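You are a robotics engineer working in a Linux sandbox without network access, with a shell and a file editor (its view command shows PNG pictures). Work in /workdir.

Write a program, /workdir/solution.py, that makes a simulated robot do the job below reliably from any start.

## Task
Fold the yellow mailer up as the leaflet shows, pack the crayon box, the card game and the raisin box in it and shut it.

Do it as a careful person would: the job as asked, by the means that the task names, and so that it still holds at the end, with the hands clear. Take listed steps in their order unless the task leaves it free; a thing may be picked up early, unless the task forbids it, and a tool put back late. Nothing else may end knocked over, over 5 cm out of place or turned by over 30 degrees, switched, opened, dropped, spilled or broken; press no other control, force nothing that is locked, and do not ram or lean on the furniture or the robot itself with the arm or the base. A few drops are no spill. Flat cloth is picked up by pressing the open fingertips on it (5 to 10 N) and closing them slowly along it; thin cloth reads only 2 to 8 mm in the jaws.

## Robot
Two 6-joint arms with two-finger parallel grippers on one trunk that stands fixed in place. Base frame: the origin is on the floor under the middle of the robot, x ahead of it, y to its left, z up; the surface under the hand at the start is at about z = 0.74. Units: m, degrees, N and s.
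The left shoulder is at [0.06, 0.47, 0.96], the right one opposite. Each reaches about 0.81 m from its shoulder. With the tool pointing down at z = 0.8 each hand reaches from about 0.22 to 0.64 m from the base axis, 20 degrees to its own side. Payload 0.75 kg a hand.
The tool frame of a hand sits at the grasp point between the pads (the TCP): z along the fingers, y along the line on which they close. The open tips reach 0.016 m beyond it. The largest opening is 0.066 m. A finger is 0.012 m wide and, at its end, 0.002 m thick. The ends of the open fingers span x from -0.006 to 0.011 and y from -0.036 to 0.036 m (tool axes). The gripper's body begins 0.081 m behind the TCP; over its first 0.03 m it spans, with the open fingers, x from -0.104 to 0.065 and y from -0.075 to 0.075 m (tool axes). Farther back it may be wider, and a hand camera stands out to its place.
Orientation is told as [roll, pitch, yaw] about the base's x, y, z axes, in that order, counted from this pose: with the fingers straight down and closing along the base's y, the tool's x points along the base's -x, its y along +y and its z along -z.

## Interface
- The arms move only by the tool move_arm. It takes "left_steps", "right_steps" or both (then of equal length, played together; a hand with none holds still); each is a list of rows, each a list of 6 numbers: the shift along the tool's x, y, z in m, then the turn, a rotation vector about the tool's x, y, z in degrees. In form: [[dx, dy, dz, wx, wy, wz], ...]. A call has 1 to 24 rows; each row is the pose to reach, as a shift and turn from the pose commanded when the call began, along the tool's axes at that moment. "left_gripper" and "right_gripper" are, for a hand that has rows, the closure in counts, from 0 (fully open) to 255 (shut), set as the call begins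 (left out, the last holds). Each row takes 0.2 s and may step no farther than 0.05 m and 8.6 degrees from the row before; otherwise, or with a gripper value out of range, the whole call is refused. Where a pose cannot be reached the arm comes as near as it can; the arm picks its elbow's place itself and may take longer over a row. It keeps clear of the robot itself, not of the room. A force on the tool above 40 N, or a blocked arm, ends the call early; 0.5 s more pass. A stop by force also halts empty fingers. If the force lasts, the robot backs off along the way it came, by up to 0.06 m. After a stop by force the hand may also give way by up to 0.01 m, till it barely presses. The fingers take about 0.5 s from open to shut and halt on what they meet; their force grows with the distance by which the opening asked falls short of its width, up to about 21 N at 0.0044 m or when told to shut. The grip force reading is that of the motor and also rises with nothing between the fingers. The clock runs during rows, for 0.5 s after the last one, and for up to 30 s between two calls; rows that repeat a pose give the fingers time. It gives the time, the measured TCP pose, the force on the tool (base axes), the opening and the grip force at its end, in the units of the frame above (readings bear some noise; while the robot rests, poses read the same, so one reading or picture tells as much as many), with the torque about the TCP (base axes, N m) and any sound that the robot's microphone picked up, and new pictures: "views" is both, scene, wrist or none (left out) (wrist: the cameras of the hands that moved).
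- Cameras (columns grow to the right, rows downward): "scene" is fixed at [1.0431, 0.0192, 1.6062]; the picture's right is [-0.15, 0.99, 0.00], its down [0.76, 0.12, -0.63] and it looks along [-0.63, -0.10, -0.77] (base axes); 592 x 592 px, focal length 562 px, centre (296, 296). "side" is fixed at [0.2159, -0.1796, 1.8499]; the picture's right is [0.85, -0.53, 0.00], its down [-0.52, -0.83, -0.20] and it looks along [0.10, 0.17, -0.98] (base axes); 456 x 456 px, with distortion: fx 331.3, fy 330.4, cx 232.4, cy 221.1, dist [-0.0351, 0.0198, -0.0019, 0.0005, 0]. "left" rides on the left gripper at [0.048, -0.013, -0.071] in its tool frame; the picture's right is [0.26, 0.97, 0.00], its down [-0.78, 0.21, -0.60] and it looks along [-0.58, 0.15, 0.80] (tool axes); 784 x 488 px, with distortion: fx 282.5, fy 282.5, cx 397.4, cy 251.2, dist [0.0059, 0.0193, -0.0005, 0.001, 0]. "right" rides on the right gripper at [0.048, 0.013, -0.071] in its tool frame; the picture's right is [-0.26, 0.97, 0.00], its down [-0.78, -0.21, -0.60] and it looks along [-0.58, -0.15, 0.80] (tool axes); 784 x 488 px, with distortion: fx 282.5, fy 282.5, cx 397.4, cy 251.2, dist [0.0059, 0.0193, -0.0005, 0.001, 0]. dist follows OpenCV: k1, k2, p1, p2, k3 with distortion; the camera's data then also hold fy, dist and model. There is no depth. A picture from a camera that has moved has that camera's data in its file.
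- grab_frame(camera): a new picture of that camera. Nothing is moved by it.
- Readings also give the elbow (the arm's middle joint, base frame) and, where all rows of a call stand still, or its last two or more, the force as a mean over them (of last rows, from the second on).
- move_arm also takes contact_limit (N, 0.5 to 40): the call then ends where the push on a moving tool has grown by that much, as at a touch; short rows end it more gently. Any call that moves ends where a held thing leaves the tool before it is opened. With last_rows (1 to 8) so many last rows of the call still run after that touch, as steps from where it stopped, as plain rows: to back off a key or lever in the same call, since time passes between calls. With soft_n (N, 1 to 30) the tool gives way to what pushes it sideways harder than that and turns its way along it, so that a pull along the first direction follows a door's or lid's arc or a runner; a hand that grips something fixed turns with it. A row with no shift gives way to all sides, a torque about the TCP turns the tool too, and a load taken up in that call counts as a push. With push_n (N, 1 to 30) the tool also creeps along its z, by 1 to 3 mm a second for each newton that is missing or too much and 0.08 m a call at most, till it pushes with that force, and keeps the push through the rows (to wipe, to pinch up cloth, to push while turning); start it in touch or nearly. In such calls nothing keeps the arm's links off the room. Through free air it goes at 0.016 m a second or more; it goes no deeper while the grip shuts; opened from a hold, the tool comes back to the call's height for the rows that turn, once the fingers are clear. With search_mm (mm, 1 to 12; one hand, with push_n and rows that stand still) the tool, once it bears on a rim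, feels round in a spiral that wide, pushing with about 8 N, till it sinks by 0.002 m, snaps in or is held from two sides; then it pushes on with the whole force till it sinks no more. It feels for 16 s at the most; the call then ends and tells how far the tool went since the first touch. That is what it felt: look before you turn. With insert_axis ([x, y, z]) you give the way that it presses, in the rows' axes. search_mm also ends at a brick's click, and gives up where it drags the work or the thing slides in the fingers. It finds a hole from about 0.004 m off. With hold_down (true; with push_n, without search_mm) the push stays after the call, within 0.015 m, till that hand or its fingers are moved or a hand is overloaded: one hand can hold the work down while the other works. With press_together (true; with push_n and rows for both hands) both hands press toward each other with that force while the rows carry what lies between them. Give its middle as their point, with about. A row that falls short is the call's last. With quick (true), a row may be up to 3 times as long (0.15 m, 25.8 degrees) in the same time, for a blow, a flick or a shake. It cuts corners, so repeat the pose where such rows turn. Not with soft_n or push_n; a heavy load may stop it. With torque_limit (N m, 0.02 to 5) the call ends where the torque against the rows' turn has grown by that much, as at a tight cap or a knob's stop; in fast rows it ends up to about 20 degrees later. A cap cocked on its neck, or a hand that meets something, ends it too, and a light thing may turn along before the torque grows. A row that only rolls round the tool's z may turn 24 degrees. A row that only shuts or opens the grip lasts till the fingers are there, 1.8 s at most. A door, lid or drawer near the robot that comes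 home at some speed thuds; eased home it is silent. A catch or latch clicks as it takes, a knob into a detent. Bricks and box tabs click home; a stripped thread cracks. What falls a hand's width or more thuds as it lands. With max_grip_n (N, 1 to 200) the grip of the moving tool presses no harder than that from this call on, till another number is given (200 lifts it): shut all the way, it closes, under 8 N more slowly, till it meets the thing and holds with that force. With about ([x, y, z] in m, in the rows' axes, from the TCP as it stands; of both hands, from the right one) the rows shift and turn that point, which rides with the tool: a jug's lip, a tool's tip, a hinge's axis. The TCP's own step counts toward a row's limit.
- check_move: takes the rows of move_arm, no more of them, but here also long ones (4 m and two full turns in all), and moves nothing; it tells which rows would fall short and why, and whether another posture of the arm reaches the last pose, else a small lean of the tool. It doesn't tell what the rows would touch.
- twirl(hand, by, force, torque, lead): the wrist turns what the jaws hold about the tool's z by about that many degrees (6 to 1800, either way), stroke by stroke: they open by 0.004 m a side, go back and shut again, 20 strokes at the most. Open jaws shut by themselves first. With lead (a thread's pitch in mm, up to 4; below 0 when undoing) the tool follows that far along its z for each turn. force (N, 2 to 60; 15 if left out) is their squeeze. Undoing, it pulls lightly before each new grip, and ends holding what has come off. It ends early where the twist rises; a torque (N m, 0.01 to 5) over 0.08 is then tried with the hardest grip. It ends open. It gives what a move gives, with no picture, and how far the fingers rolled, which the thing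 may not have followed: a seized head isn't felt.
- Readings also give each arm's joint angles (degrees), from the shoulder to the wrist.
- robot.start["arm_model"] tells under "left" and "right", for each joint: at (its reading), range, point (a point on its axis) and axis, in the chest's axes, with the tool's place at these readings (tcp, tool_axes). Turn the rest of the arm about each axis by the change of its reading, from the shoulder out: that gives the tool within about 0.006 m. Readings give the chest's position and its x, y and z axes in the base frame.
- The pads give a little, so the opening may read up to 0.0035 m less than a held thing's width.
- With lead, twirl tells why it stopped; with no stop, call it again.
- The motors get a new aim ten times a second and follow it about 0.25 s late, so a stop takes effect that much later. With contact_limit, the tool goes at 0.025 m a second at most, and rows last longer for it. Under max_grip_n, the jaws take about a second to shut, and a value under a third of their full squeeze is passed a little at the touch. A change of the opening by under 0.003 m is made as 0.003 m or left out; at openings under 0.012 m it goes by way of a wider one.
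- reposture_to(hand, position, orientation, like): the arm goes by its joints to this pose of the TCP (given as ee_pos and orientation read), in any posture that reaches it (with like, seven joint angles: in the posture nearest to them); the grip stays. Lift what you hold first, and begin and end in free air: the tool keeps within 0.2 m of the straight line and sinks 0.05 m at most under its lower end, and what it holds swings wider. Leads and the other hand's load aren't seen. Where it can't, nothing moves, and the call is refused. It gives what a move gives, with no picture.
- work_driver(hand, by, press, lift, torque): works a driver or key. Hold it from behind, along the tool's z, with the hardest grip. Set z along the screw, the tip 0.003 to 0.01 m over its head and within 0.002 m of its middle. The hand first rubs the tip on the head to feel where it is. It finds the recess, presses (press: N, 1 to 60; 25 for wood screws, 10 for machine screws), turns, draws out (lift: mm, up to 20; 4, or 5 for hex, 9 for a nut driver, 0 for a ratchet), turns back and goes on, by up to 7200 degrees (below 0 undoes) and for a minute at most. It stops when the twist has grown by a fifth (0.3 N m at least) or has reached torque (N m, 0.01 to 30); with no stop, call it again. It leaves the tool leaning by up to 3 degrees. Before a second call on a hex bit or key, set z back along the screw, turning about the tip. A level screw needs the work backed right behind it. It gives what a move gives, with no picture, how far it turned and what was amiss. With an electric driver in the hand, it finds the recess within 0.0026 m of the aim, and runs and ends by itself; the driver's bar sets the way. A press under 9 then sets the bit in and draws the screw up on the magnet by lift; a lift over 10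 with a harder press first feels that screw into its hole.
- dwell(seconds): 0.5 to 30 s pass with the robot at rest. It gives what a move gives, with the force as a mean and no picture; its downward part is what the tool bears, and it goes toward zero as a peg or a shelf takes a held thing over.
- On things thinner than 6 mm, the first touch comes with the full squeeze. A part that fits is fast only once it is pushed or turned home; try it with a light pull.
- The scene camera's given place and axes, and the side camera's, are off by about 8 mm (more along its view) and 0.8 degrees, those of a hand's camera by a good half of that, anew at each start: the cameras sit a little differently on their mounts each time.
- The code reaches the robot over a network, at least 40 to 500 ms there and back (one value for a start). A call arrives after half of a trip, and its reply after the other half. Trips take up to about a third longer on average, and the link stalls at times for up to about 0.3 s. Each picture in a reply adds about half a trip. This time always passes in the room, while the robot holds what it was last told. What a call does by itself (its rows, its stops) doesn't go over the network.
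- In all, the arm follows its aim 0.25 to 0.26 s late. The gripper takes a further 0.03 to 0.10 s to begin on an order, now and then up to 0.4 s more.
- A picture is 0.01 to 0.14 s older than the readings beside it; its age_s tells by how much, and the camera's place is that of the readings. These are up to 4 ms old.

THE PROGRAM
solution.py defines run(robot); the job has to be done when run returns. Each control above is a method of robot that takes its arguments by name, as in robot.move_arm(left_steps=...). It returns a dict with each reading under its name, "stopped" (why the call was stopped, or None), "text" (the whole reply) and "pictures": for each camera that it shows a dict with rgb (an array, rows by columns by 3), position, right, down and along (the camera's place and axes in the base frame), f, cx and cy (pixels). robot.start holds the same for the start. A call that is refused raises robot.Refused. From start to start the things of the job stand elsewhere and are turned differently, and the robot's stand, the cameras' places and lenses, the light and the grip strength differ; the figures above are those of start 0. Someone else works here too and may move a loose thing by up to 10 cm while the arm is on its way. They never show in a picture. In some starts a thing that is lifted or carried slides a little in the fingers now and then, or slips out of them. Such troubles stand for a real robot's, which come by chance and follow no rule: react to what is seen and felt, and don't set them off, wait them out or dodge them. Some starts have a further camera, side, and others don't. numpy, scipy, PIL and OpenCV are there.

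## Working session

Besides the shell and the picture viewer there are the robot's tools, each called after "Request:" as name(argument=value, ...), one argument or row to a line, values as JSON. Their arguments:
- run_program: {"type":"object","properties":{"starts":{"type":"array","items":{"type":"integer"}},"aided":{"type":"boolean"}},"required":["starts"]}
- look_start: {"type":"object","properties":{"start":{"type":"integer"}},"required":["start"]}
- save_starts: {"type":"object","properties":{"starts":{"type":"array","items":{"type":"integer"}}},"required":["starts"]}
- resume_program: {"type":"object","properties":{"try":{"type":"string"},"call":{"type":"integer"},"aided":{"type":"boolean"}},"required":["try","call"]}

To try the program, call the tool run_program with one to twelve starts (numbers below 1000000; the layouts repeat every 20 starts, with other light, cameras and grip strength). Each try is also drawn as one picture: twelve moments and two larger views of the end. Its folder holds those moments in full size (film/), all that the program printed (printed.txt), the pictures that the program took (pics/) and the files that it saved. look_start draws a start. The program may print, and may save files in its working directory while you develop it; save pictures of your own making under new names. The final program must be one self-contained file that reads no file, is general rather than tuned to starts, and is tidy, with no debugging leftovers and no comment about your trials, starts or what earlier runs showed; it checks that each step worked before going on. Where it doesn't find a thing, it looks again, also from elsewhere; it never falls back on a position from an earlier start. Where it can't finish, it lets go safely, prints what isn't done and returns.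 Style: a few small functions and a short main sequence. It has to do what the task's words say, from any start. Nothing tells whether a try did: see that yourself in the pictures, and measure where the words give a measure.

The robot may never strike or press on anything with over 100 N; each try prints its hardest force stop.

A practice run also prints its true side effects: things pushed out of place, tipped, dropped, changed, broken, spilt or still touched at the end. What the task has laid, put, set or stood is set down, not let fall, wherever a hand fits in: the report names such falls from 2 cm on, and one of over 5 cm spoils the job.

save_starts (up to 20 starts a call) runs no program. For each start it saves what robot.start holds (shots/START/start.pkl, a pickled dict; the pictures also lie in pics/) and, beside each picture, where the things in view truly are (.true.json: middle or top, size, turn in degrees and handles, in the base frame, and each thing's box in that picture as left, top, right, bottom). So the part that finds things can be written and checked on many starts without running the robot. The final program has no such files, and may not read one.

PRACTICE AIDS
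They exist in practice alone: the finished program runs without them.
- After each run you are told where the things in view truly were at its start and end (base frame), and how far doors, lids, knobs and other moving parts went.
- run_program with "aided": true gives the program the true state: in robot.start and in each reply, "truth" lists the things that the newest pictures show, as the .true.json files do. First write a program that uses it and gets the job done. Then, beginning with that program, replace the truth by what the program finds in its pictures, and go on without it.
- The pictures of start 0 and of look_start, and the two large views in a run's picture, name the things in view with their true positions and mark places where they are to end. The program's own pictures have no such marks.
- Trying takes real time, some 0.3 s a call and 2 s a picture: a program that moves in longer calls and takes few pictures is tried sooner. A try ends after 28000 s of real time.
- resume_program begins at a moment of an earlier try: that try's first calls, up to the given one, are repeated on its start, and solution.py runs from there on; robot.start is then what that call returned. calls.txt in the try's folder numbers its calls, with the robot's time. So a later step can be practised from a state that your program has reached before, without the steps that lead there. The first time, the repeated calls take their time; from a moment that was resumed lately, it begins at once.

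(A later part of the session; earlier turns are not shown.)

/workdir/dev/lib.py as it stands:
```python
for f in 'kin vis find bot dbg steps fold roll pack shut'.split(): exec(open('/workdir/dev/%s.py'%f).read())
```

```bash
cd /workdir && cat src/p2_model.py src/p3_vision.py; cat src/lib.py src/q.py src/t_look.py
```

```text
# ---------------------------------------------------------------- the mailer's shape

TABLE = 0.74
HALF_CARD = 0.0015
Panel = namedtuple('Panel', 'parent hinge outward outline')


def both_halves(half):
    return half + [(-u, v) for u, v in half[::-1]]


def blank_panels():
    """The panels of the flat blank; each has the name of the crease that it turns on."""
    panels = {
        'base': Panel(None, (0, 0), (0, 1), both_halves([(98.3, -56.5), (98.3, 56.5)])),
        'front': Panel('base', (0, -56.5), (0, -1), both_halves(
            [(4, -111.5), (9, -115), (11, -121), (94.8, -121), (94.8, -56.5)])),
        'back': Panel('base', (0, 56.5), (0, 1), both_halves([(94.8, 56.5), (94.8, 121.7)])),
        'lid': Panel('back', (0, 121.7), (0, 1), both_halves([(88, 121.7), (88, 231)])),
        'tuck': Panel('lid', (0, 231), (0, 1), both_halves(
            [(82, 231), (82, 266), (80.5, 275), (76, 283.5), (68, 288), (60, 289.4)]))}
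    ear = [(94.8, 59), (143, 59), (147, 63), (147, 103), (122, 117.5), (94.8, 119)]
    wing = [(87, 125), (96.5, 126.2), (109.5, 132), (123, 144), (142.5, 170), (142.5, 204.2),
            (87, 224.3)]
    for hand in HANDS:
        s = -SIDE[hand]
        for name, parent, outline in (
                ('front_ear', 'front', [(u, -v) for u, v in ear]),
                ('back_ear', 'back', ear),
                ('wing', 'lid', wing),
                ('outer', 'base', [(98.3, -57.5), (163.4, -57.5), (163.4, 57.5), (98.3, 57.5)]),
                ('top', f'{hand} outer', [(163.4, -53.5), (170, -53.5), (170, 53.5), (163.4, 53.5)]),
                ('inner', f'{hand} top', [(170, -53.5), (232.8, -50.5), (232.8, 50.5), (170, 53.5)])):
            panels[f'{hand} {name}'] = Panel(parent, (s * outline[0][0], 0), (s, 0),
                                             [(s * u, v) for u, v in outline])
    return panels


PANELS = blank_panels()
CREASES = list(PANELS)[1:]
CORNERS = {name: np.pad(panel.outline, ((0, 0), (0, 1))) / 1e3 for name, panel in PANELS.items()}


def crease_of(hand, name):
    return name if name in PANELS else f'{hand} {name}'


def rides_on(panel, crease):
    return panel is not None and (panel == crease or rides_on(PANELS[panel].parent, crease))


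def blank_maps():
    """Points along the outlines (panel, place, outward way), and which panel covers each mm."""
    rows, cover = [], np.full((600, 600), -1, 'i2')
    for i, corners in enumerate(CORNERS.values()):
        outline = np.round(corners[:, :2] * 1e3 + 300).astype('i4')
        cv2.fillPoly(cover, [outline], i)
        up = [0, 0, np.sign(cv2.contourArea(outline, True))]
        for start, side in zip(corners, np.roll(corners, -1, 0) - corners):
            length = np.linalg.norm(side)
            rows += [np.r_[i, start + side * s / length, np.cross(side, up) / length]
                     for s in np.arange(0.003, length - 0.002, 0.004)]
    rows = np.array(rows)
    return rows[:, 0].astype(int), rows[:, 1:4], rows[:, 4:], cover


EDGE_PANEL, EDGE_POINT, EDGE_OUTWARD, COVER = blank_maps()
CARRIES = {crease: np.array([rides_on(panel, crease) for panel in PANELS]) for crease in CREASES}


def panel_at(points):
    """The number of the panel at these places (m) of the flat blank, or -1."""
    index = np.clip(np.round(points[..., :2] * 1e3 + 300), 0, 599).astype(int)
    return COVER[index[..., 1], index[..., 0]]


def flat_blank(x, y, yaw):
    """A state of the mailer: where its base lies, and the angle of each crease."""
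    return dict(dict.fromkeys(CREASES, 0.0), x=x, y=y, z=TABLE + HALF_CARD, yaw=yaw)


def panel_frames(box):
    """The pose of each panel's middle plane, and each crease's axis with a point on it."""
    frames, hinges = {'base': pose([box['x'], box['y'], box['z']], rot('z', box['yaw']))}, {}
    for name in CREASES:
        parent, hinge, outward, _ = PANELS[name]
        axis, point = np.array([outward[1], -outward[0], 0.0]), np.r_[hinge, 0] / 1e3
        turn = from_rotvec(axis * box[name])
        frames[name] = frames[parent] @ pose(point - turn @ point, turn)
        hinges[name] = frames[parent][:3, :3] @ axis, apply(frames[parent], point)
    return frames, hinges


# ---------------------------------------------------------------- seeing the mailer

CELL = 0.005
CELLS = np.moveaxis(np.mgrid[-20:180, -140:140, :1][..., 0], 0, -1) * CELL + [0, 0, TABLE + 0.003]
NEARBY = np.moveaxis(np.mgrid[-62:63, -62:63, :1][..., 0], 0, -1) * CELL
# Likely errors of a camera's mount (mm, degrees) and, for a hand's camera, of the arm's joints.
HAND_CAMERA_ERROR = np.array([4, 4, 4, 0.5, 0.5, 0.5, 0.5, 0.3, 0.3, 1.5, 1.5, 1.5])
FIXED_CAMERA_ERROR = np.array([8, 8, 12, 0.8, 0.8, 0.8])


def cell_of(points):
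    index = np.round((np.asarray(points)[..., :2] - CELLS[0, 0, :2]) / CELL).astype(int)
    return tuple(np.moveaxis(np.clip(index, 0, np.array(CELLS.shape[:2]) - 1), -1, 0))


def grown(cells, margin):
    size = 2 * round(margin / CELL) + 1
    return cv2.dilate(cells.astype('f4'), cv2.getStructuringElement(cv2.MORPH_ELLIPSE, (size, size)))


def axes_of(cells, x, y, yaw):
    """How far cells lie along the two axes of a frame at this place."""
    return np.moveaxis((cells - [x, y, 0]) @ rot('z', yaw), -1, 0)[:2]


def blank_cells(x, y, yaw):
    return panel_at((CELLS - [x, y, 0]) @ rot('z', yaw)) >= 0


def sample(image, pixels):
    return map_coordinates(image, [pixels[..., 1], pixels[..., 0]], order=1)


def is_card(yellow, light, limit=0.17):
    """Card is yellow in step with its brightness, until it pales from overexposure."""
    return yellow > limit * np.interp(light, (0, 490, 765), (30, 520, 200))


class View:
    """An undistorted picture with its camera."""

    def __init__(self, name, picture, joints, errors):
        self.name, self.joints = name, joints
        self.lens = np.array([[picture['f'], 0, picture['cx'] - 0.5],
                              [0, picture.get('fy', picture['f']), picture['cy'] - 0.5], [0, 0, 1]])
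        rgb = cv2.undistort(np.ascontiguousarray(picture['rgb']), self.lens,
                            np.array(picture.get('dist', [0] * 5), float))
        self.rgb = cv2.GaussianBlur(rgb.astype('f4'), (0, 0), 0.7)
        self.yellow, self.light = self.rgb[..., :2].min(-1) - self.rgb[..., 2], self.rgb.sum(-1)
        U, _, V = np.linalg.svd(np.array([picture['right'], picture['down'], picture['along']]).T)
        self.told = pose(picture['position'], U @ V)
        self.correct(errors)

    def correct(self, errors):
        error = errors[self.name]
        self.camera = self.told @ pose(error[:3] / 1e3, from_rotvec(error[3:6]))
        if self.joints is not None:
            read, true = fk(self.name, self.joints), fk(self.name, self.joints + error[6:])
            self.camera = true @ inv(read) @ self.camera
        self.eye, self.axes = self.camera[:3, 3], self.camera[:3, :3]

    def project(self, points):
        seen = (points - self.eye) @ self.axes @ self.lens.T
        return seen[..., :2] / np.maximum(seen[..., 2:], 1e-3)

    def rays(self, pixels):
        return np.c_[pixels, np.ones(len(pixels))] @ np.linalg.inv(self.lens).T @ self.axes.T

    def shows(self, points):
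        pixels, corner = self.project(points), np.array(self.light.shape[::-1]) - 5
        ahead = (points - self.eye) @ self.axes[:, 2] > 0.03
        return ahead & (pixels > 5).all(-1) & (pixels < corner).all(-1)

    def evidence(self):
        """1 where the picture shows card, -1 where it plainly does not, 0 where it is too dark."""
        card = is_card(self.yellow, self.light)
        bare = ~card & (self.light > (0.75 * np.median(self.light[card]) if card.any() else 200))
        return card.astype('f4') - bare


def meets_card(view, frames, pixels):
    rays, met = view.rays(pixels), np.zeros(len(pixels), bool)
    for i, T in enumerate(frames.values()):
        eye, ray = apply(inv(T), view.eye), rays @ T[:3, :3]
        far = -eye[2] / (ray[:, 2] + 1e-12)
        met |= (far > 0) & (panel_at(eye + far[:, None] * ray) == i)
    return met


def yellow_end(view, pixels, normals, reach):
    """How many pixels along these normals the yellow ends, and where such an end is found."""
    half = np.ceil(1.5 * reach.max(initial=0)) + 6
    along = np.arange(-half, half + 0.1, 0.5)
    lines = pixels[:, None] + along[None, :, None] * normals[:, None]
    yellow, light = sample(view.yellow, lines), sample(view.light, lines)
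    along, fall, reach = along[7:-7], yellow[:, 5:-9] - yellow[:, 9:-5], reach[:, None]
    ends = (is_card(yellow, light)[:, :-14] & ~is_card(yellow, light, 0.12)[:, 14:]
            & (light[:, 14:] > 0.55 * light[:, :-14]) & (fall > 8) & (np.abs(along) < 1.5 * reach))
    best = along[np.argmax(fall * ends * np.exp(-0.5 * (along / reach)**2), 1)]
    weight = np.maximum(fall, 0)**2 * (np.abs(along - best[:, None]) < 1.6)
    return (weight * along).sum(1) / (weight.sum(1) + 1e-9), ends.any(1)


def outline_misses(view, frames, reach):
    """Points of the model's silhouette, their normals, misses (mm), pixels per mm and panels."""
    T = np.array(list(frames.values()))[EDGE_PANEL]
    points = np.einsum('nij,nj->ni', T[:, :3, :3], EDGE_POINT) + T[:, :3, 3]
    outward, up = np.einsum('nij,nj->ni', T[:, :3, :3], EDGE_OUTWARD), T[:, :3, 2]
    normals = np.cross(np.cross(up, outward), points - view.eye)
    normals *= (np.sign((normals * outward).sum(1)) / np.linalg.norm(normals, axis=1))[:, None]
    points = points + up * HALF_CARD * np.sign((normals * up).sum(1))[:, None]
    pixels, across = view.project(points), normals @ view.axes[:, :2]
    across /= np.linalg.norm(across, axis=1)[:, None] + 1e-12
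    scale = ((view.project(points + normals / 1e3) - pixels) * across).sum(1)
    i = np.flatnonzero(view.shows(points))
    for beyond in (0, reach / 2):
        i = i[~meets_card(view, frames, pixels[i] + (3 + beyond * scale[i, None]) * across[i])]
    miss, found = yellow_end(view, pixels[i], across[i], np.clip(reach * scale[i], 2.5, 28))
    i = i[found]
    return points[i], normals[i], miss[found] / scale[i], scale[i], EDGE_PANEL[i]


def fit_outline(views, box, spread, errors, tune=(), reaches=(12, 8, 5, 3, 3)):
    """Fits the entries of box named in spread, and the errors of the cameras named in tune."""
    box, keys = dict(box), list(spread)
    start, units = np.array([box[k] for k in keys]), [1e-3 if len(k) == 1 else 1 for k in keys]
    ends = np.cumsum([len(keys)] + [len(errors[camera]) for camera in tune])
    slots = {camera: slice(*ends[i:i + 2]) for i, camera in enumerate(tune)}
    prior = np.concatenate([list(spread.values())] + [
        HAND_CAMERA_ERROR if camera in HANDS else FIXED_CAMERA_ERROR for camera in tune])**-2.0
    change = np.concatenate([np.zeros(len(keys))] + [errors[camera] for camera in tune])
    for reach in reaches:
        frames, hinges = panel_frames(box)
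        normal, pull = np.diag(prior), -prior * change
        for view in views:
            view.correct(errors)
            points, normals, miss, scale, panel = outline_misses(view, frames, reach)
            of_box, of_camera = outline_slopes(view, frames, hinges, points, normals, panel)
            slopes = np.zeros((len(points), len(change)))
            slopes[:, :len(keys)] = np.transpose([of_box[k] for k in keys])
            if view.name in tune:
                slopes[:, slots[view.name]] = of_camera
            noise = (0.6 / scale)**2 + 0.36 + (reach / 6)**2
            weight = 0.2 / (noise + miss**2 / 2.25)
            shake = of_camera[:, :6]  # each picture has a small error of its own
            own = shake.T * weight @ shake + np.diag(np.repeat([0.4, 0.08], 3)**-2)
            weighted = slopes.T * weight
            weighted -= weighted @ shake @ np.linalg.solve(own, shake.T * weight)
            normal, pull = normal + weighted @ slopes, pull + weighted @ miss
        change = change + np.linalg.solve(normal, pull)
        box.update(zip(keys, start + change[:len(keys)] * units))
        errors.update({camera: change[slot] for camera, slot in slots.items()})
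    return box


def outline_slopes(view, frames, hinges, points, normals, panel):
    """How far silhouette points move (mm) per mm or degree of the mailer and of the camera."""
    def turned(axis, point):
        return (np.cross(axis, points - point) * normals).sum(1) * np.radians(1e3)

    of_box = {crease: turned(*hinges[crease]) * CARRIES[crease][panel] for crease in CREASES}
    of_box.update(zip('xyz', normals.T), yaw=turned([0, 0, 1], frames['base'][:3, 3]))
    pivots = [(axis, view.eye) for axis in view.axes.T]
    if view.joints is not None:
        _, joint_points, joint_axes = chain(view.name, view.joints)
        pivots += zip(joint_axes, joint_points)
    return of_box, -np.column_stack([normals @ view.axes] + [turned(*pivot) for pivot in pivots])


def match_silhouette(views, box, expected):
    """Roughly, the place and the expected creases' angles at which the model covers the yellow."""
    maps, shifts = [view.evidence()[::2, ::2] for view in views], np.arange(-20, 21)
    total = sum((evidence > 0).sum() for evidence in maps) + 1
    choices = {'x': box['x'] + 0.005 * shifts, 'y': box['y'] + 0.005 * shifts,
               'yaw': box['yaw'] + 2 * shifts, **dict.fromkeys(expected, 50 + 4 * shifts)}

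    def score(guess):
        corners = [apply(T, CORNERS[name]) for name, T in panel_frames(guess)[0].items()]
        covered = 0
        for view, evidence in zip(views, maps):
            shape = np.zeros(evidence.shape, 'u1')
            for outline in corners:
                pixels = np.clip(view.project(outline) * 4, -2e4, 2e4).astype('i4')
                cv2.fillPoly(shape, [pixels], 1, shift=3)
            covered += evidence[shape > 0].sum()
        surprise = sum(abs(guess[key] - expected.get(key, box[key])) / np.ptp(values)
                       for key, values in choices.items())
        return covered / total - 0.008 * surprise

    def improved(guess, keys):
        for key in keys * 2:
            guess = max([guess] + [{**guess, key: value} for value in choices[key]], key=score)
        return guess

    return max((improved(guess, list(choices)[::order]) for guess in ({**box, **expected}, box)
                for order in (1, -1)), key=score)


def best_match(cells, pattern):
    """How well a pattern matches a map of the table at best, and at which x and y."""
    score = cv2.filter2D(cells.astype('f4'), -1, pattern / pattern.clip(0).sum(),
                         borderType=cv2.BORDER_CONSTANT)
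    return score.max(), *CELLS.reshape(-1, 3)[score.argmax(), :2]


def find_blank(views):
    """Where the flat blank lies, or None."""
    votes = np.array([sample(view.evidence(), view.project(CELLS)) * view.shows(CELLS)
                      for view in views])
    votes, matches = votes.sum(0) / np.maximum(np.abs(votes).sum(0), 1), []
    for yaw in range(-270, 90, 4):
        shape = panel_at(NEARBY @ rot('z', yaw)) >= 0
        matches.append((*best_match(votes, 2 * shape - grown(shape, 0.02)), yaw))
    score, *place = max(matches)
    return flat_blank(*place) if score > 0.3 else None


def find_leaflet(views):
    """The cells that the leaflet stands over, told by the white edge of its foot."""
    rises, counts = np.zeros((2, *CELLS.shape[:2]), 'f4')
    for view in views:
        pixels = view.project(CELLS)
        pale = np.log(sample(view.rgb.min(-1), pixels) + 10)
        plain = view.shows(CELLS) & ~is_card(sample(view.yellow, pixels), sample(view.light, pixels))
        counts[1:-1] += plain[2:] & plain[:-2]
        rises[1:-1] += (plain[2:] & plain[:-2]) * np.clip((pale[2:] - pale[:-2]) / 0.3, -1, 1)
    best = 0.2, np.zeros(rises.shape, bool)
    for yaw in range(-40, 41):
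        depth, along = np.abs(axes_of(NEARBY, 0, 0, yaw))
        pattern = np.clip(1 - depth / CELL, 0, 1) * (2 * (along < 0.21) - (along < 0.26))
        score, x, y = best_match(rises / (counts + 2) * (CELLS[..., 0] > 0.45), pattern)
        if score > best[0]:
            depth, along = axes_of(CELLS, x, y, yaw)
            best = score, (depth > 0) & (np.abs(along) < 0.215)
    return best[1]


# ---------------------------------------------------------------- seeing the cartons

Carton = namedtuple('Carton', 'size hue channels')
CARTONS = {'crayon box': Carton((0.092, 0.050, 0.017), 122, (1, 0)),
           'card game': Carton((0.085, 0.054, 0.018), 218, (2, 0)),
           'raisin box': Carton((0.062, 0.044, 0.018), 357, (0, 1))}
LABEL = (0.92, 0.84)  # the part of a top that its label covers


def carton_cells(name, place):
    half = np.array(CARTONS[name].size[:2]) / 2
    return (np.abs(apply(inv(place), CELLS)[..., :2]) < half).all(-1)


def coloured_spots(view, hue, height):
    """The points at this height where the picture shows a small patch of this hue."""
    hsv = cv2.cvtColor(view.rgb, cv2.COLOR_RGB2HSV)
    tinted = ((np.abs(wrap(hsv[..., 0] - hue)) < 22) & (hsv[..., 1] > 0.33)
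              & (hsv[..., 1] * hsv[..., 2] > 13)).astype('u1')
    tinted, spots = cv2.morphologyEx(tinted, cv2.MORPH_CLOSE, np.ones((5, 5))), []
    outlines = cv2.findContours(tinted, cv2.RETR_EXTERNAL, cv2.CHAIN_APPROX_NONE)[0]
    for outline in sorted(outlines, key=len, reverse=True)[:12]:
        rays = view.rays(outline[:, 0])
        points = view.eye + rays * (height - view.eye[2]) / np.minimum(rays[:, 2:], -1e-3)
        spot = (points.min(0) + points.max(0)) / 2
        if (0.15 < spot[0] < 0.75 and abs(spot[1]) < 0.65 and 0.02 < np.ptp(points, 0).max() < 0.16
                and all(np.linalg.norm(spot - other) > 0.03 for other in spots)):
            spots.append(spot)
    return spots


def fit_label(view, name, spot):
    """How well the edge of a carton's label shows near a point of its top, and its place."""
    size, _, channels = CARTONS[name]
    pixels = view.project(spot + np.moveaxis(np.mgrid[-190:191, -190:191, :1][..., 0], 0, -1) / 2e3)
    strong, weak = (np.log(sample(view.rgb[..., channel], pixels) + 10) for channel in channels)
    slope = np.dstack(np.gradient(cv2.GaussianBlur(strong - 1.3 * weak, (0, 0), 1.5))) @ [1, 1j]
    slope /= np.abs(slope) + 0.005
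    a, b = np.multiply(size[:2], LABEL) * 1e3
    along = np.linspace(-0.85, 0.85, 10)
    edge = np.outer([1, -1], np.r_[a + 1j * b * along, a * along + 1j * b]).ravel()
    normals, best = np.repeat([1, 1j, -1, -1j], 10), (0, 0j, 0)
    for reach, step, turns in ((72, 4, range(0, 180, 3)), (5, 1, np.arange(-3, 3.1, 0.5))):
        shifts = np.arange(-reach, reach + 1, step)
        middles = best[1] + np.add.outer(shifts, 1j * shifts).ravel()
        for yaw in best[2] + np.array(turns):
            turn = complex(*unit(yaw))
            at = middles[:, None] + edge * turn + 190.5 * (1 + 1j)
            scores = (slope[at.real.astype(int), at.imag.astype(int)] / normals / turn).real.mean(1)
            best = max(best, (scores.max(), middles[scores.argmax()], yaw), key=lambda fit: fit[0])
    score, middle, yaw = best
    return score, pose(spot + [middle.real / 2e3, middle.imag / 2e3, -size[2]], rot('z', yaw))


def find_carton(views, name, floor):
    """The place of a carton (the middle of its underside, x along its length), or None."""
    size, hue, _ = CARTONS[name]
    spots = [(view, spot) for view in views for spot in coloured_spots(view, hue, floor + size[2])]
    best = 0.6, None
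    for view, spot in sorted(spots, key=lambda pair: np.linalg.norm(pair[0].eye - pair[1])):
        if best[0] < 0.75:
            best = max(best, fit_label(view, name, spot), key=lambda fit: fit[0])
    return best[1]


import sys,pickle,glob,time
for f in sorted(glob.glob('/workdir/src/p?_*.py')): exec(compile(open(f).read(),f,'exec'))
exec(open('/workdir/src/clear.py').read()); np.set_printoptions(suppress=True,precision=1,linewidth=170)
def states(run): return pickle.load(open('/workdir/runs/%s/states.pkl'%run,'rb'))
def pictures(run):
    out=[]
    for name in sorted(glob.glob('/workdir/runs/%s/pictures*.pkl'%run)):
        with open(name,'rb') as f:
            while f.peek(1): out.append(pickle.load(f))
    return out
def view(p,errors): return View(p['cam'],dict(p['pic'],rgb=cv2.imdecode(p['pic']['rgb'],1)),p['q'],errors)
def draw(v,box=None,text=''):
    im=v.rgb.astype('u1').copy()
    for n,T in (panel_frames(box)[0].items() if box else ()): cv2.polylines(im,[np.clip(v.project(apply(T,CORNERS[n]))*8,-3e4,3e4).astype('i4')],True,(255,0,255),1,cv2.LINE_AA,3)
    cv2.putText(im,text,(4,24),0,.8,(0,255,255),2); return im
def mont(ims,cols,k=1.):
    ims=[cv2.resize(i,None,fx=k,fy=k,interpolation=cv2.INTER_AREA) for i in ims]; h=max(i.shape[0] for i in ims); rows=[]
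    for r in range(0,len(ims),cols): rows.append(np.hstack([np.pad(i,((0,h-i.shape[0]),(0,0),(0,0))) for i in ims[r:r+cols]]))
    w=max(r.shape[1] for r in rows); cv2.imwrite('/workdir/v/a.png',np.vstack([np.pad(r,((0,0),(0,w-r.shape[1]),(0,0))) for r in rows])[...,::-1])
# q.py run a b hand : joint lags and forces, plus clearances to the true card
from lib import *; from lib import _GL
exec(open('shim.py').read().split('def who')[0])
S=states(sys.argv[1].replace('_','_start'))
for n in sorted(S):
    if int(sys.argv[2])<=n<=int(sys.argv[3]):
        s=S[n]; r=s['reading']; t=tbox(s['truth']); b={**s['job']['box'],**{k:t[k] for k in t if k!='tilt'}}
        Q={h:np.delete(r[h+'_joint angles'],2)*[-SIDE[h],1,1,-SIDE[h],1,-SIDE[h]] for h in HANDS}
        for h in HANDS:
            if h[0] not in sys.argv[4]: continue
            a=s['arm'][h]; q=Q[h]; T=fk(h,q+a['offset']); p,names=hand_parts(h,round(r[h+'_width']*1e3)); d,i=card_tree(tuple(b.items())).query(apply(T,p),distance_upper_bound=.008); near={}
            for k in np.argsort(-d):
                if d[k]<1: near[names[k]+'~'+abbr(list(PANELS)[_GL[i[k]]])]=round(d[k]*1e3)
            print(n,h[0],'q',q.round(),'q-cmd',q-ik(h,a['command'],q),'F',r[h+'_contact_force'],near)
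# offline replay of Job.look on saved runs:  t_look.py 075_start16 ... [n=..]
from lib import *
exec(open('shim.py').read().split('def who')[0])
def looks(run):
    S=states(run); P=pictures(run)
    for n,s in sorted(S.items()):
        if 'before' not in s: continue
        k=len(s['job']['fixed'])
        ps=[p for p in P if n-k<=p['n']<=n]
        yield n,s,ps
def replay(s,ps,expected='same'):
    j=Job.__new__(Job); vars(j).update(s['job']); j.box=dict(s['before'])
    vs=[view(p,j.errors) for p in ps]
    j.views_from=lambda post:vs; j.fixed_views=lambda:[]
    j.look(s['expected'] if expected=='same' else expected); return j
def errs(b,t):
    e={n:b[n]-t[n] for n in CREASES if n in t and 'top' not in n and 'inner' not in n}
    for h in HANDS: e[h+' inner']=b[h+' top']+b[h+' inner']-t[h+' top']-t[h+' inner']
    e['x']=(b['x']-t['x'])*1e3; e['y']=(b['y']-t['y'])*1e3; e['yaw']=wrap(b['yaw']-t['yaw']); return e
if __name__=='__main__':
    for run in sys.argv[1:]:
        bad=0;tot=0;t0=time.time();mine=old=None
        for n,s,ps in looks(run):
            if mine: s['before']={k:mine[k] if old[k]==v else v for k,v in s['before'].items()}
            old=s['job']['box']; e=s['expected'] or {}
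            if run<'076' and e.get('back',99)<60: e.update({'lid':0,'left back_ear':88,'right back_ear':88})
            if run<'076' and list(e)==['front']: e.update({'right front_ear':14})
            j=replay(s,ps); mine=j.box; t=tbox(s['truth']); e=errs(j.box,t); tot+=1
            lim=lambda k:4 if k in('x','y','front','back') else 2 if k=='yaw' else 8
            w={k:v for k,v in e.items() if abs(v)>lim(k)}
            if w: bad+=1; print(run,n,len(ps),'t%s'%t['tilt'],' '.join('%s=%.0f(%.0f)'%(abbr(k),v+(t[k] if k in CREASES else 0),t[k] if k in CREASES else 0) for k,v in w.items()),'| exp',' '.join(abbr(k) for k in s['expected'] or {}),flush=True)
        print(run,bad,'/',tot,'%.1f s each'%((time.time()-t0)/max(tot,1)))
```

```bash
cd /workdir && src/tr 083_0 398 452 150; for s in 5 13; do src/lg 083_$s | grep -A3 -m1 "locking"; done
```

```text
400 look front=79(75) back=41(42) LO=13(12) LT=65(60) LI=10(14) @386,-3,-89.2 (391,-4,-89)
400 locking the right wall t=1098
403 take_back_ear:3 l[-1,2,1]
404 pinch:1 l[-1,2,1]w2.1 | LBE=88 @391,-6,-89 
405 stand_back:5 l[0,1,0] | back=58 
406 stand_back:5 l[-1,1,-1] | back=73 
407 stand_back:5 l[0,0,-2] | back=86 LBE=89 @391,-5,-88 
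410 look front=78(75) back=85(86) @387,-5,-88.7 (391,-5,-88)
413 wrap_side:7 l[0,0,-2] r[-3,0,2]
414 wrap_side:9 l[2,2,-4] r[0,6,7] | LBE=94 RO=34 @392,1,-90 
415 wrap_side:9 l[2,2,-4] r[-7,2,8] | LBE=95 RO=65 @388,2,-92 
416 wrap_side:9 l[1,1,-4] r[-6,0,7] | LBE=96 RFE=96 RBE=90 RO=90 RT=60 @385,3,-94 
417 press_on:4 l[0,0,-4] r[-5,-4,1]w63.6 | RFE=93 RO=74 RI=13 @383,2,-95 
418 press_on:4 l[0,0,-4] r[-3,-3,2]w63.6 | RO=85 RT=73 RI=18 @383,3,-95 
419 press_on:4 l[0,0,-4] r[-4,1,3]w49.5 | RFE=106 RO=90 RT=70 RI=25 @383,2,-95 
420 press_on:4 l[0,0,-4] r[-5,3,9]w42.0 | RFE=104 RBE=91 RW=-5 RT=63 RI=40 
421 press_on:4 l[0,-1,-4] r[-6,0,5]w36.3 | RFE=89 RBE=93 RW=-2 RO=88 RT=58 RI=79 @382,2,-95 
422 press_on:4 l[0,-1,-4] r[-7,1,12]w30.6 | RO=89 RT=54 RI=95 
422 STOP press_on:4 stopped in row 3 (right hand): the held thing left the tool; the commanded pose is now the measured one []
423 press_on:4 l[-1,-1,-4] r[-5,-1,8]w33.6 | LBE=94 RT=53 RI=98 @382,0,-95 
424 press_on:4 l[-3,-3,-4] r[-6,-2,10]w32.1 | LBE=93 LO=11 RBE=92 RT=52 RI=106 @381,-3,-95 
425 press_on:4 l[-4,-5,-4] r[2,0,3]w9.3 | LBE=91 RFE=90 RBE=90 RO=90 RT=56 RI=123 @381,-8,-93,t1 
426 press_on:4 l[-4,-5,-4] r[3,0,4]w14.1 | LBE=88 RT=53 RI=121 @381,-10,-93,t2 
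427 press_on:4 l[-4,-5,-4] r[3,0,4] | LBE=87 RT=54 RI=122 @381,-9,-93 
428 press_on:4 l[-4,-5,-4] r[4,-3,2]w32.1 | LBE=90 RT=56 RI=110 @382,-8,-92,t1 
429 press_on:4 l[-4,-4,-4] r[4,0,1]w9.0 | RT=61 RI=118 @384,-10,-91,t4 
430 press_on:4 l[-4,-4,-4] r[5,0,1]w9.6 | LBE=89 @385,-10,-91,t4 
431 press_on:4 l[-3,-4,-4] r[5,-2,0] | LBE=85 RT=65 RI=115 @384,-11,-92,t1 
432 press_on:4 l[-4,1,2] | LBE=86 RT=66 RI=114 @382,-10,-91,t1 
433 press_on:4 l[-4,-3,1] | LBE=85 RT=67 RI=113 @382,-10,-91,t2 
434 press_on:4 l[-5,0,1] | LBE=87 @382,-11,-91,t2 
435 press_on:4 l[-5,0,1] r[4,-3,1]w32.1 | LBE=89 RT=66 RI=98 @383,-9,-90,t1 
436 press_on:4 l[-3,2,1] r[3,-1,1]w8.7 | LFE=92 LBE=90 RT=68 RI=112 @385,-9,-90,t3 
437 press_on:4 l[-3,1,1] r[4,-1,1]w9.3 | LBE=89 @385,-10,-90,t3 
438 press_on:4 l[-4,-1,0] r[5,-3,-1] | LBE=87 @384,-10,-90,t1 
439 press_on:4 l[-4,3,4] | @383,-10,-90,t1 
440 press_on:4 l[-3,-2,-1] | LBE=86 @384,-10,-90,t2 
441 press_on:4 l[-4,0,1] | @383,-10,-90,t2 
442 withdraw:9 l[-4,0,1] r[2,0,2]w24.3 | LBE=88 RT=69 RI=107 
443 withdraw:10 l[-3,0,0] r[2,1,3] | front=80 back=81 lid=-1 LBE=84 RFE=88 RT=59 @392,-13,-85 
444 lower_back:1 l[-1,7,11] | back=47 LBE=81 RT=52 RI=57 @398,-12,-85,t11 
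445 release:2 l[-2,7,11]w29.7 | front=76 back=46 lid=-0 LO=10 RO=50 @416,-10,-85,t46 
446 release:3 l[-1,5,11]
448 renew_command:4 r[1,1,3]
449 look:2 l[-3,4,4] r[2,-2,-1] | RBE=84 
451 look front=76(76) back=-11(46) RFE=97(88) RO=47(50) RT=31(52) RI=33(57) @455,-5,-87.2 (416,-10,-85)
451 locking the right wall t=1191
451 MISHAP the left hand cannot reach its place ['roll_side', 'stand_back', 'take_back_ear', 'approach']
440 locking right wall -> front=77(77) back=85(86) LFE=74(93) (393,-9,-89) -> front=80(83) back=2(83) LFE=74(92) RO=49(90) RT=53(78) RI=11(101) (389,24,-77)
492 locking right wall
493   MISHAP left hand cannot reach its place ['roll_side', 'stand_back', 'take_back_ear', 'approach'] -> front=83(83) back=3(83) LFE=74(92) RO=52(90) RT=21(78) RI=44(101) (389,24,-77)
496 locking right wall
480 locking right wall -> front=80(78) back=86(86) LFE=75(93) RFE=104(93) (412,-12,-87) -> front=75(83) back=18(83) LFE=75(92) RFE=104(90) RO=55(90) RT=13(79) RI=46(100) (428,-35,-55)
532 locking right wall
534   MISHAP left hand cannot reach its place ['roll_side', 'stand_back', 'take_back_ear', '_hmove'] -> front=72(83) back=22(83) LFE=75(92) LO=20(10) RFE=104(90) RO=51(90) RT=19(79) RI=39(100) (428,-3
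538 locking right wall
```

```bash
cd /workdir && src/tr 083_5 450 492 130; echo; src/tr 083_13 490 532 130
```

```text
450 look front=77(77) back=85(86) LFE=74(93) @390,-5,-88.6 (393,-9,-89)
453 wrap_side:7 l[1,-1,0] r[-1,1,1]
454 wrap_side:9 l[3,0,-2] r[3,7,6] | LBE=91 RO=34 @391,-3,-91 
455 wrap_side:9 l[3,0,-2] r[-7,0,8] | LBE=92 RO=68 @387,-1,-93 
456 wrap_side:9 l[3,0,-2] r[-5,0,6] | LBE=93 RFE=96 RBE=90 RO=90 RT=60 @387,-1,-94 
457 press_on:4 l[3,0,-2] r[-3,-3,1]w63.8 | RFE=93 RO=71 RT=62 RI=9 @386,-1,-94 
458 press_on:4 l[3,0,-2] r[-5,-1,2]w63.8 | RO=83 RT=78 RI=12 
459 press_on:4 l[3,-1,-2] r[-3,0,3]w49.8 | RFE=110 RO=90 RT=75 RI=17 @385,-1,-94 
460 press_on:4 l[3,-1,-2] r[-5,3,10]w41.9 | RBE=94 RT=71 RI=26 
461 press_on:4 l[3,-1,-2] r[-8,4,15]w36.6 | LBE=92 RFE=103 RBE=111 RO=91 RT=41 RI=80 @385,-1,-95 
462 press_on:4 l[3,-1,-2] r[-8,-1,6]w32.3 | RFE=89 RBE=93 RO=89 RT=60 RI=91 
463 press_on:4 l[3,-2,-2] r[-9,-2,7]w32.5 | RBE=92 RT=58 RI=103 @385,-2,-94 
464 press_on:4 l[1,-5,-3] r[-1,1,1]w8.5 | LBE=90 RFE=90 RBE=90 RO=90 RI=122 @385,-7,-92,t1 
465 press_on:4 l[1,-5,-3] r[-1,0,3]w10.6 | RT=57 RI=121 @385,-7,-92,t2 
466 press_on:4 l[1,-6,-3] r[0,0,3] | LBE=89 RT=60 RI=120 @384,-7,-93 
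467 press_on:4 l[0,-1,0] | RT=65 RI=115 
468 press_on:4 l[-1,-5,-3] | LFE=92 LBE=90 RT=69 RI=111 
469 press_on:4 l[0,-4,-3] | LBE=89 RT=71 RI=109 @383,-7,-92 
470 press_on:4 l[0,-4,-3] r[-1,-4,1]w32.6 | LBE=90 RT=70 @383,-7,-92,t1 
471 press_on:4 l[2,-3,-3] r[0,0,-1]w8.5 | RT=69 RI=111 @386,-7,-92,t3 
472 press_on:4 l[2,-3,-3] r[0,0,2]w9.4 | @386,-8,-92,t3 
473 press_on:4 l[0,-5,-3] r[1,-3,-2] | LBE=88 RT=72 RI=108 @384,-9,-92 
474 press_on:4 l[0,-1,0] | LBE=87 RT=73 RI=107 @383,-9,-91 
475 press_on:4 l[0,-7,-5] | RT=75 RI=105 @382,-9,-91 
476 press_on:4 l[-1,-4,-3] | LBE=88 
477 press_on:4 l[-1,-4,-3] r[2,-4,-1]w32.2 | RT=76 RI=103 
478 press_on:4 l[1,-2,-3] r[1,0,-2]w8.3 | LBE=89 RI=104 @385,-9,-91,t3 
479 press_on:4 l[1,-2,-3] r[1,1,1]w9.4 | LBE=90 @385,-9,-91,t4 
480 press_on:4 l[1,-4,-3] r[1,-1,-1] | LBE=88 RT=78 RI=102 @384,-9,-91,t1 
481 press_on:4 l[1,-1,-1] | LBE=87 @384,-8,-91,t1 
482 press_on:4 l[1,-7,-6] | @384,-9,-91 
483 press_on:4 l[1,-5,-5] | @383,-9,-91,t1 
484 withdraw:9 l[1,-5,-5] r[0,-1,-1]w24.0 | RI=101 @383,-9,-91 
485 withdraw:10 l[1,-5,-5] r[-1,1,1] | front=83 back=83 @383,-8,-90 
486 lower_back:1 l[3,1,2] | LBE=82 @414,-11,-86,t38 
487 release:2 l[2,0,2]w29.6 | lid=-1 LO=11 @417,-15,-82,t55 
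488 release:3 l[1,0,2]
489 withdraw:10 l[0,0,0] | LO=8 LT=56 @389,23,-77,t66 
490 look:2 l[1,0,-3] r[0,-1,0] | @389,24,-77,t66 
492 look front=80(83) back=2(83) LFE=74(92) RO=49(90) RT=53(78) RI=11(101) @444,42,-86.0 (389,24,-77)
492 locking the right wall t=1363

490 look front=80(78) back=86(86) LFE=75(93) RFE=104(93) @409,-14,-86.7 (412,-12,-87)
493 wrap_side:7 l[-1,0,0] r[-4,2,4]
494 wrap_side:9 l[-1,0,-1] r[2,7,9] | LFE=92 LBE=92 RO=37 @409,-9,-89 
495 wrap_side:9 l[-1,0,-1] r[-7,-1,9] | LBE=95 RO=68 @403,-6,-93 
496 wrap_side:9 l[-1,0,-1] r[-6,0,9] | RFE=94 RBE=90 RO=90 
497 press_on:4 l[0,-1,-2] r[-5,-4,3]w64.4 | RFE=93 RO=70 RI=13 @402,-6,-93 
498 press_on:4 l[0,-1,-2] r[-3,-1,3]w64.4 | RO=79 RT=76 RI=17 @402,-6,-94 
499 press_on:4 l[0,-2,-2] r[-3,-1,5]w50.6 | RFE=95 RO=83 RT=77 RI=20 @402,-5,-94 
500 press_on:4 l[0,-1,-2] r[-7,2,10]w41.8 | RFE=108 RW=-3 RO=90 RT=71 RI=27 @403,-6,-93 
501 press_on:4 l[-1,-2,-2] r[-7,2,15]w33.8 | RFE=101 RBE=99 RW=-2 RO=91 RT=43 RI=81 
502 press_on:4 l[-1,-2,-2] r[-7,2,9]w32.2 | RFE=89 RBE=94 RO=88 RT=66 RI=84 
503 press_on:4 l[-1,-2,-3] r[-6,0,8]w32.2 | RBE=91 RO=89 RT=63 RI=100 
504 press_on:4 l[-2,-5,-2] r[0,3,4]w8.6 | LBE=93 RFE=90 RBE=90 RO=90 RI=117 @403,-12,-91,t2 
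505 press_on:4 l[-2,-5,-3] r[0,2,6]w9.6 | LBE=92 RT=62 RI=118 @403,-12,-91,t3 
506 press_on:4 l[-2,-5,-4] r[0,2,4] | LBE=90 RT=66 RI=114 @402,-12,-92 
507 press_on:4 l[-2,-2,-3] | RT=68 RI=112 @402,-12,-91 
508 press_on:4 l[-2,-7,-5] | RT=71 RI=110 @400,-12,-91 
509 press_on:4 l[-2,-5,-4] | LBE=89 RT=72 RI=108 @400,-12,-90 
510 press_on:4 l[-1,-5,-4] r[-1,0,2]w32.3 | LBE=90 RT=73 RI=106 
511 press_on:4 l[-1,-5,-4] r[0,1,2]w8.5 | LBE=91 RT=74 @401,-13,-89,t3 
512 press_on:4 l[-1,-5,-4] r[0,1,4]w9.4
513 press_on:4 l[-3,-7,-5] r[1,-3,0] | LBE=89 RT=77 RI=103 @399,-13,-90 
514 press_on:4 l[-2,-4,-3] | RT=78 @398,-13,-90 
515 press_on:4 l[-3,-9,-8] | RI=102 @399,-14,-90 
516 press_on:4 l[-3,-6,-6]
517 press_on:4 l[-3,-6,-6] r[-1,-1,3]w32.3 | LBE=90 RI=101 @399,-13,-90,t1 
518 press_on:4 l[-2,-5,-6] r[-1,0,1]w8.6 | LBE=92 RI=103 @400,-12,-90,t3 
519 press_on:4 l[-2,-5,-6] r[0,1,3]w9.5 | @400,-12,-90,t4 
520 press_on:4 l[-2,-5,-6] r[1,0,1] | LBE=90 RT=79 RI=101 @400,-13,-90,t1 
521 press_on:4 l[-1,-3,-3] | LBE=89 @399,-13,-90,t1 
522 press_on:4 l[-3,-9,-9] | LBE=90 
523 press_on:4 l[-2,-6,-7] | LBE=89 @399,-13,-90 
524 withdraw:9 l[-2,-6,-7] r[1,1,7]w24.2 | RI=100 @399,-13,-89 
525 withdraw:10 l[-2,-6,-7] r[-1,3,3] | front=83 back=83 @400,-13,-89 
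526 lower_back:1 l[-1,1,1] | LBE=84 @437,-16,-84,t38 
527 release:2 l[-1,1,1]w29.6 | lid=-0 LO=10 @428,-35,-55,t83 
528 release:3 l[-4,0,-1]
532 look front=75(83) back=18(83) LFE=75(92) RFE=104(90) RO=55(90) RT=13(79) RI=46(100) @448,0,-68.7 (428,-35,-55)
532 locking the right wall t=1457
```

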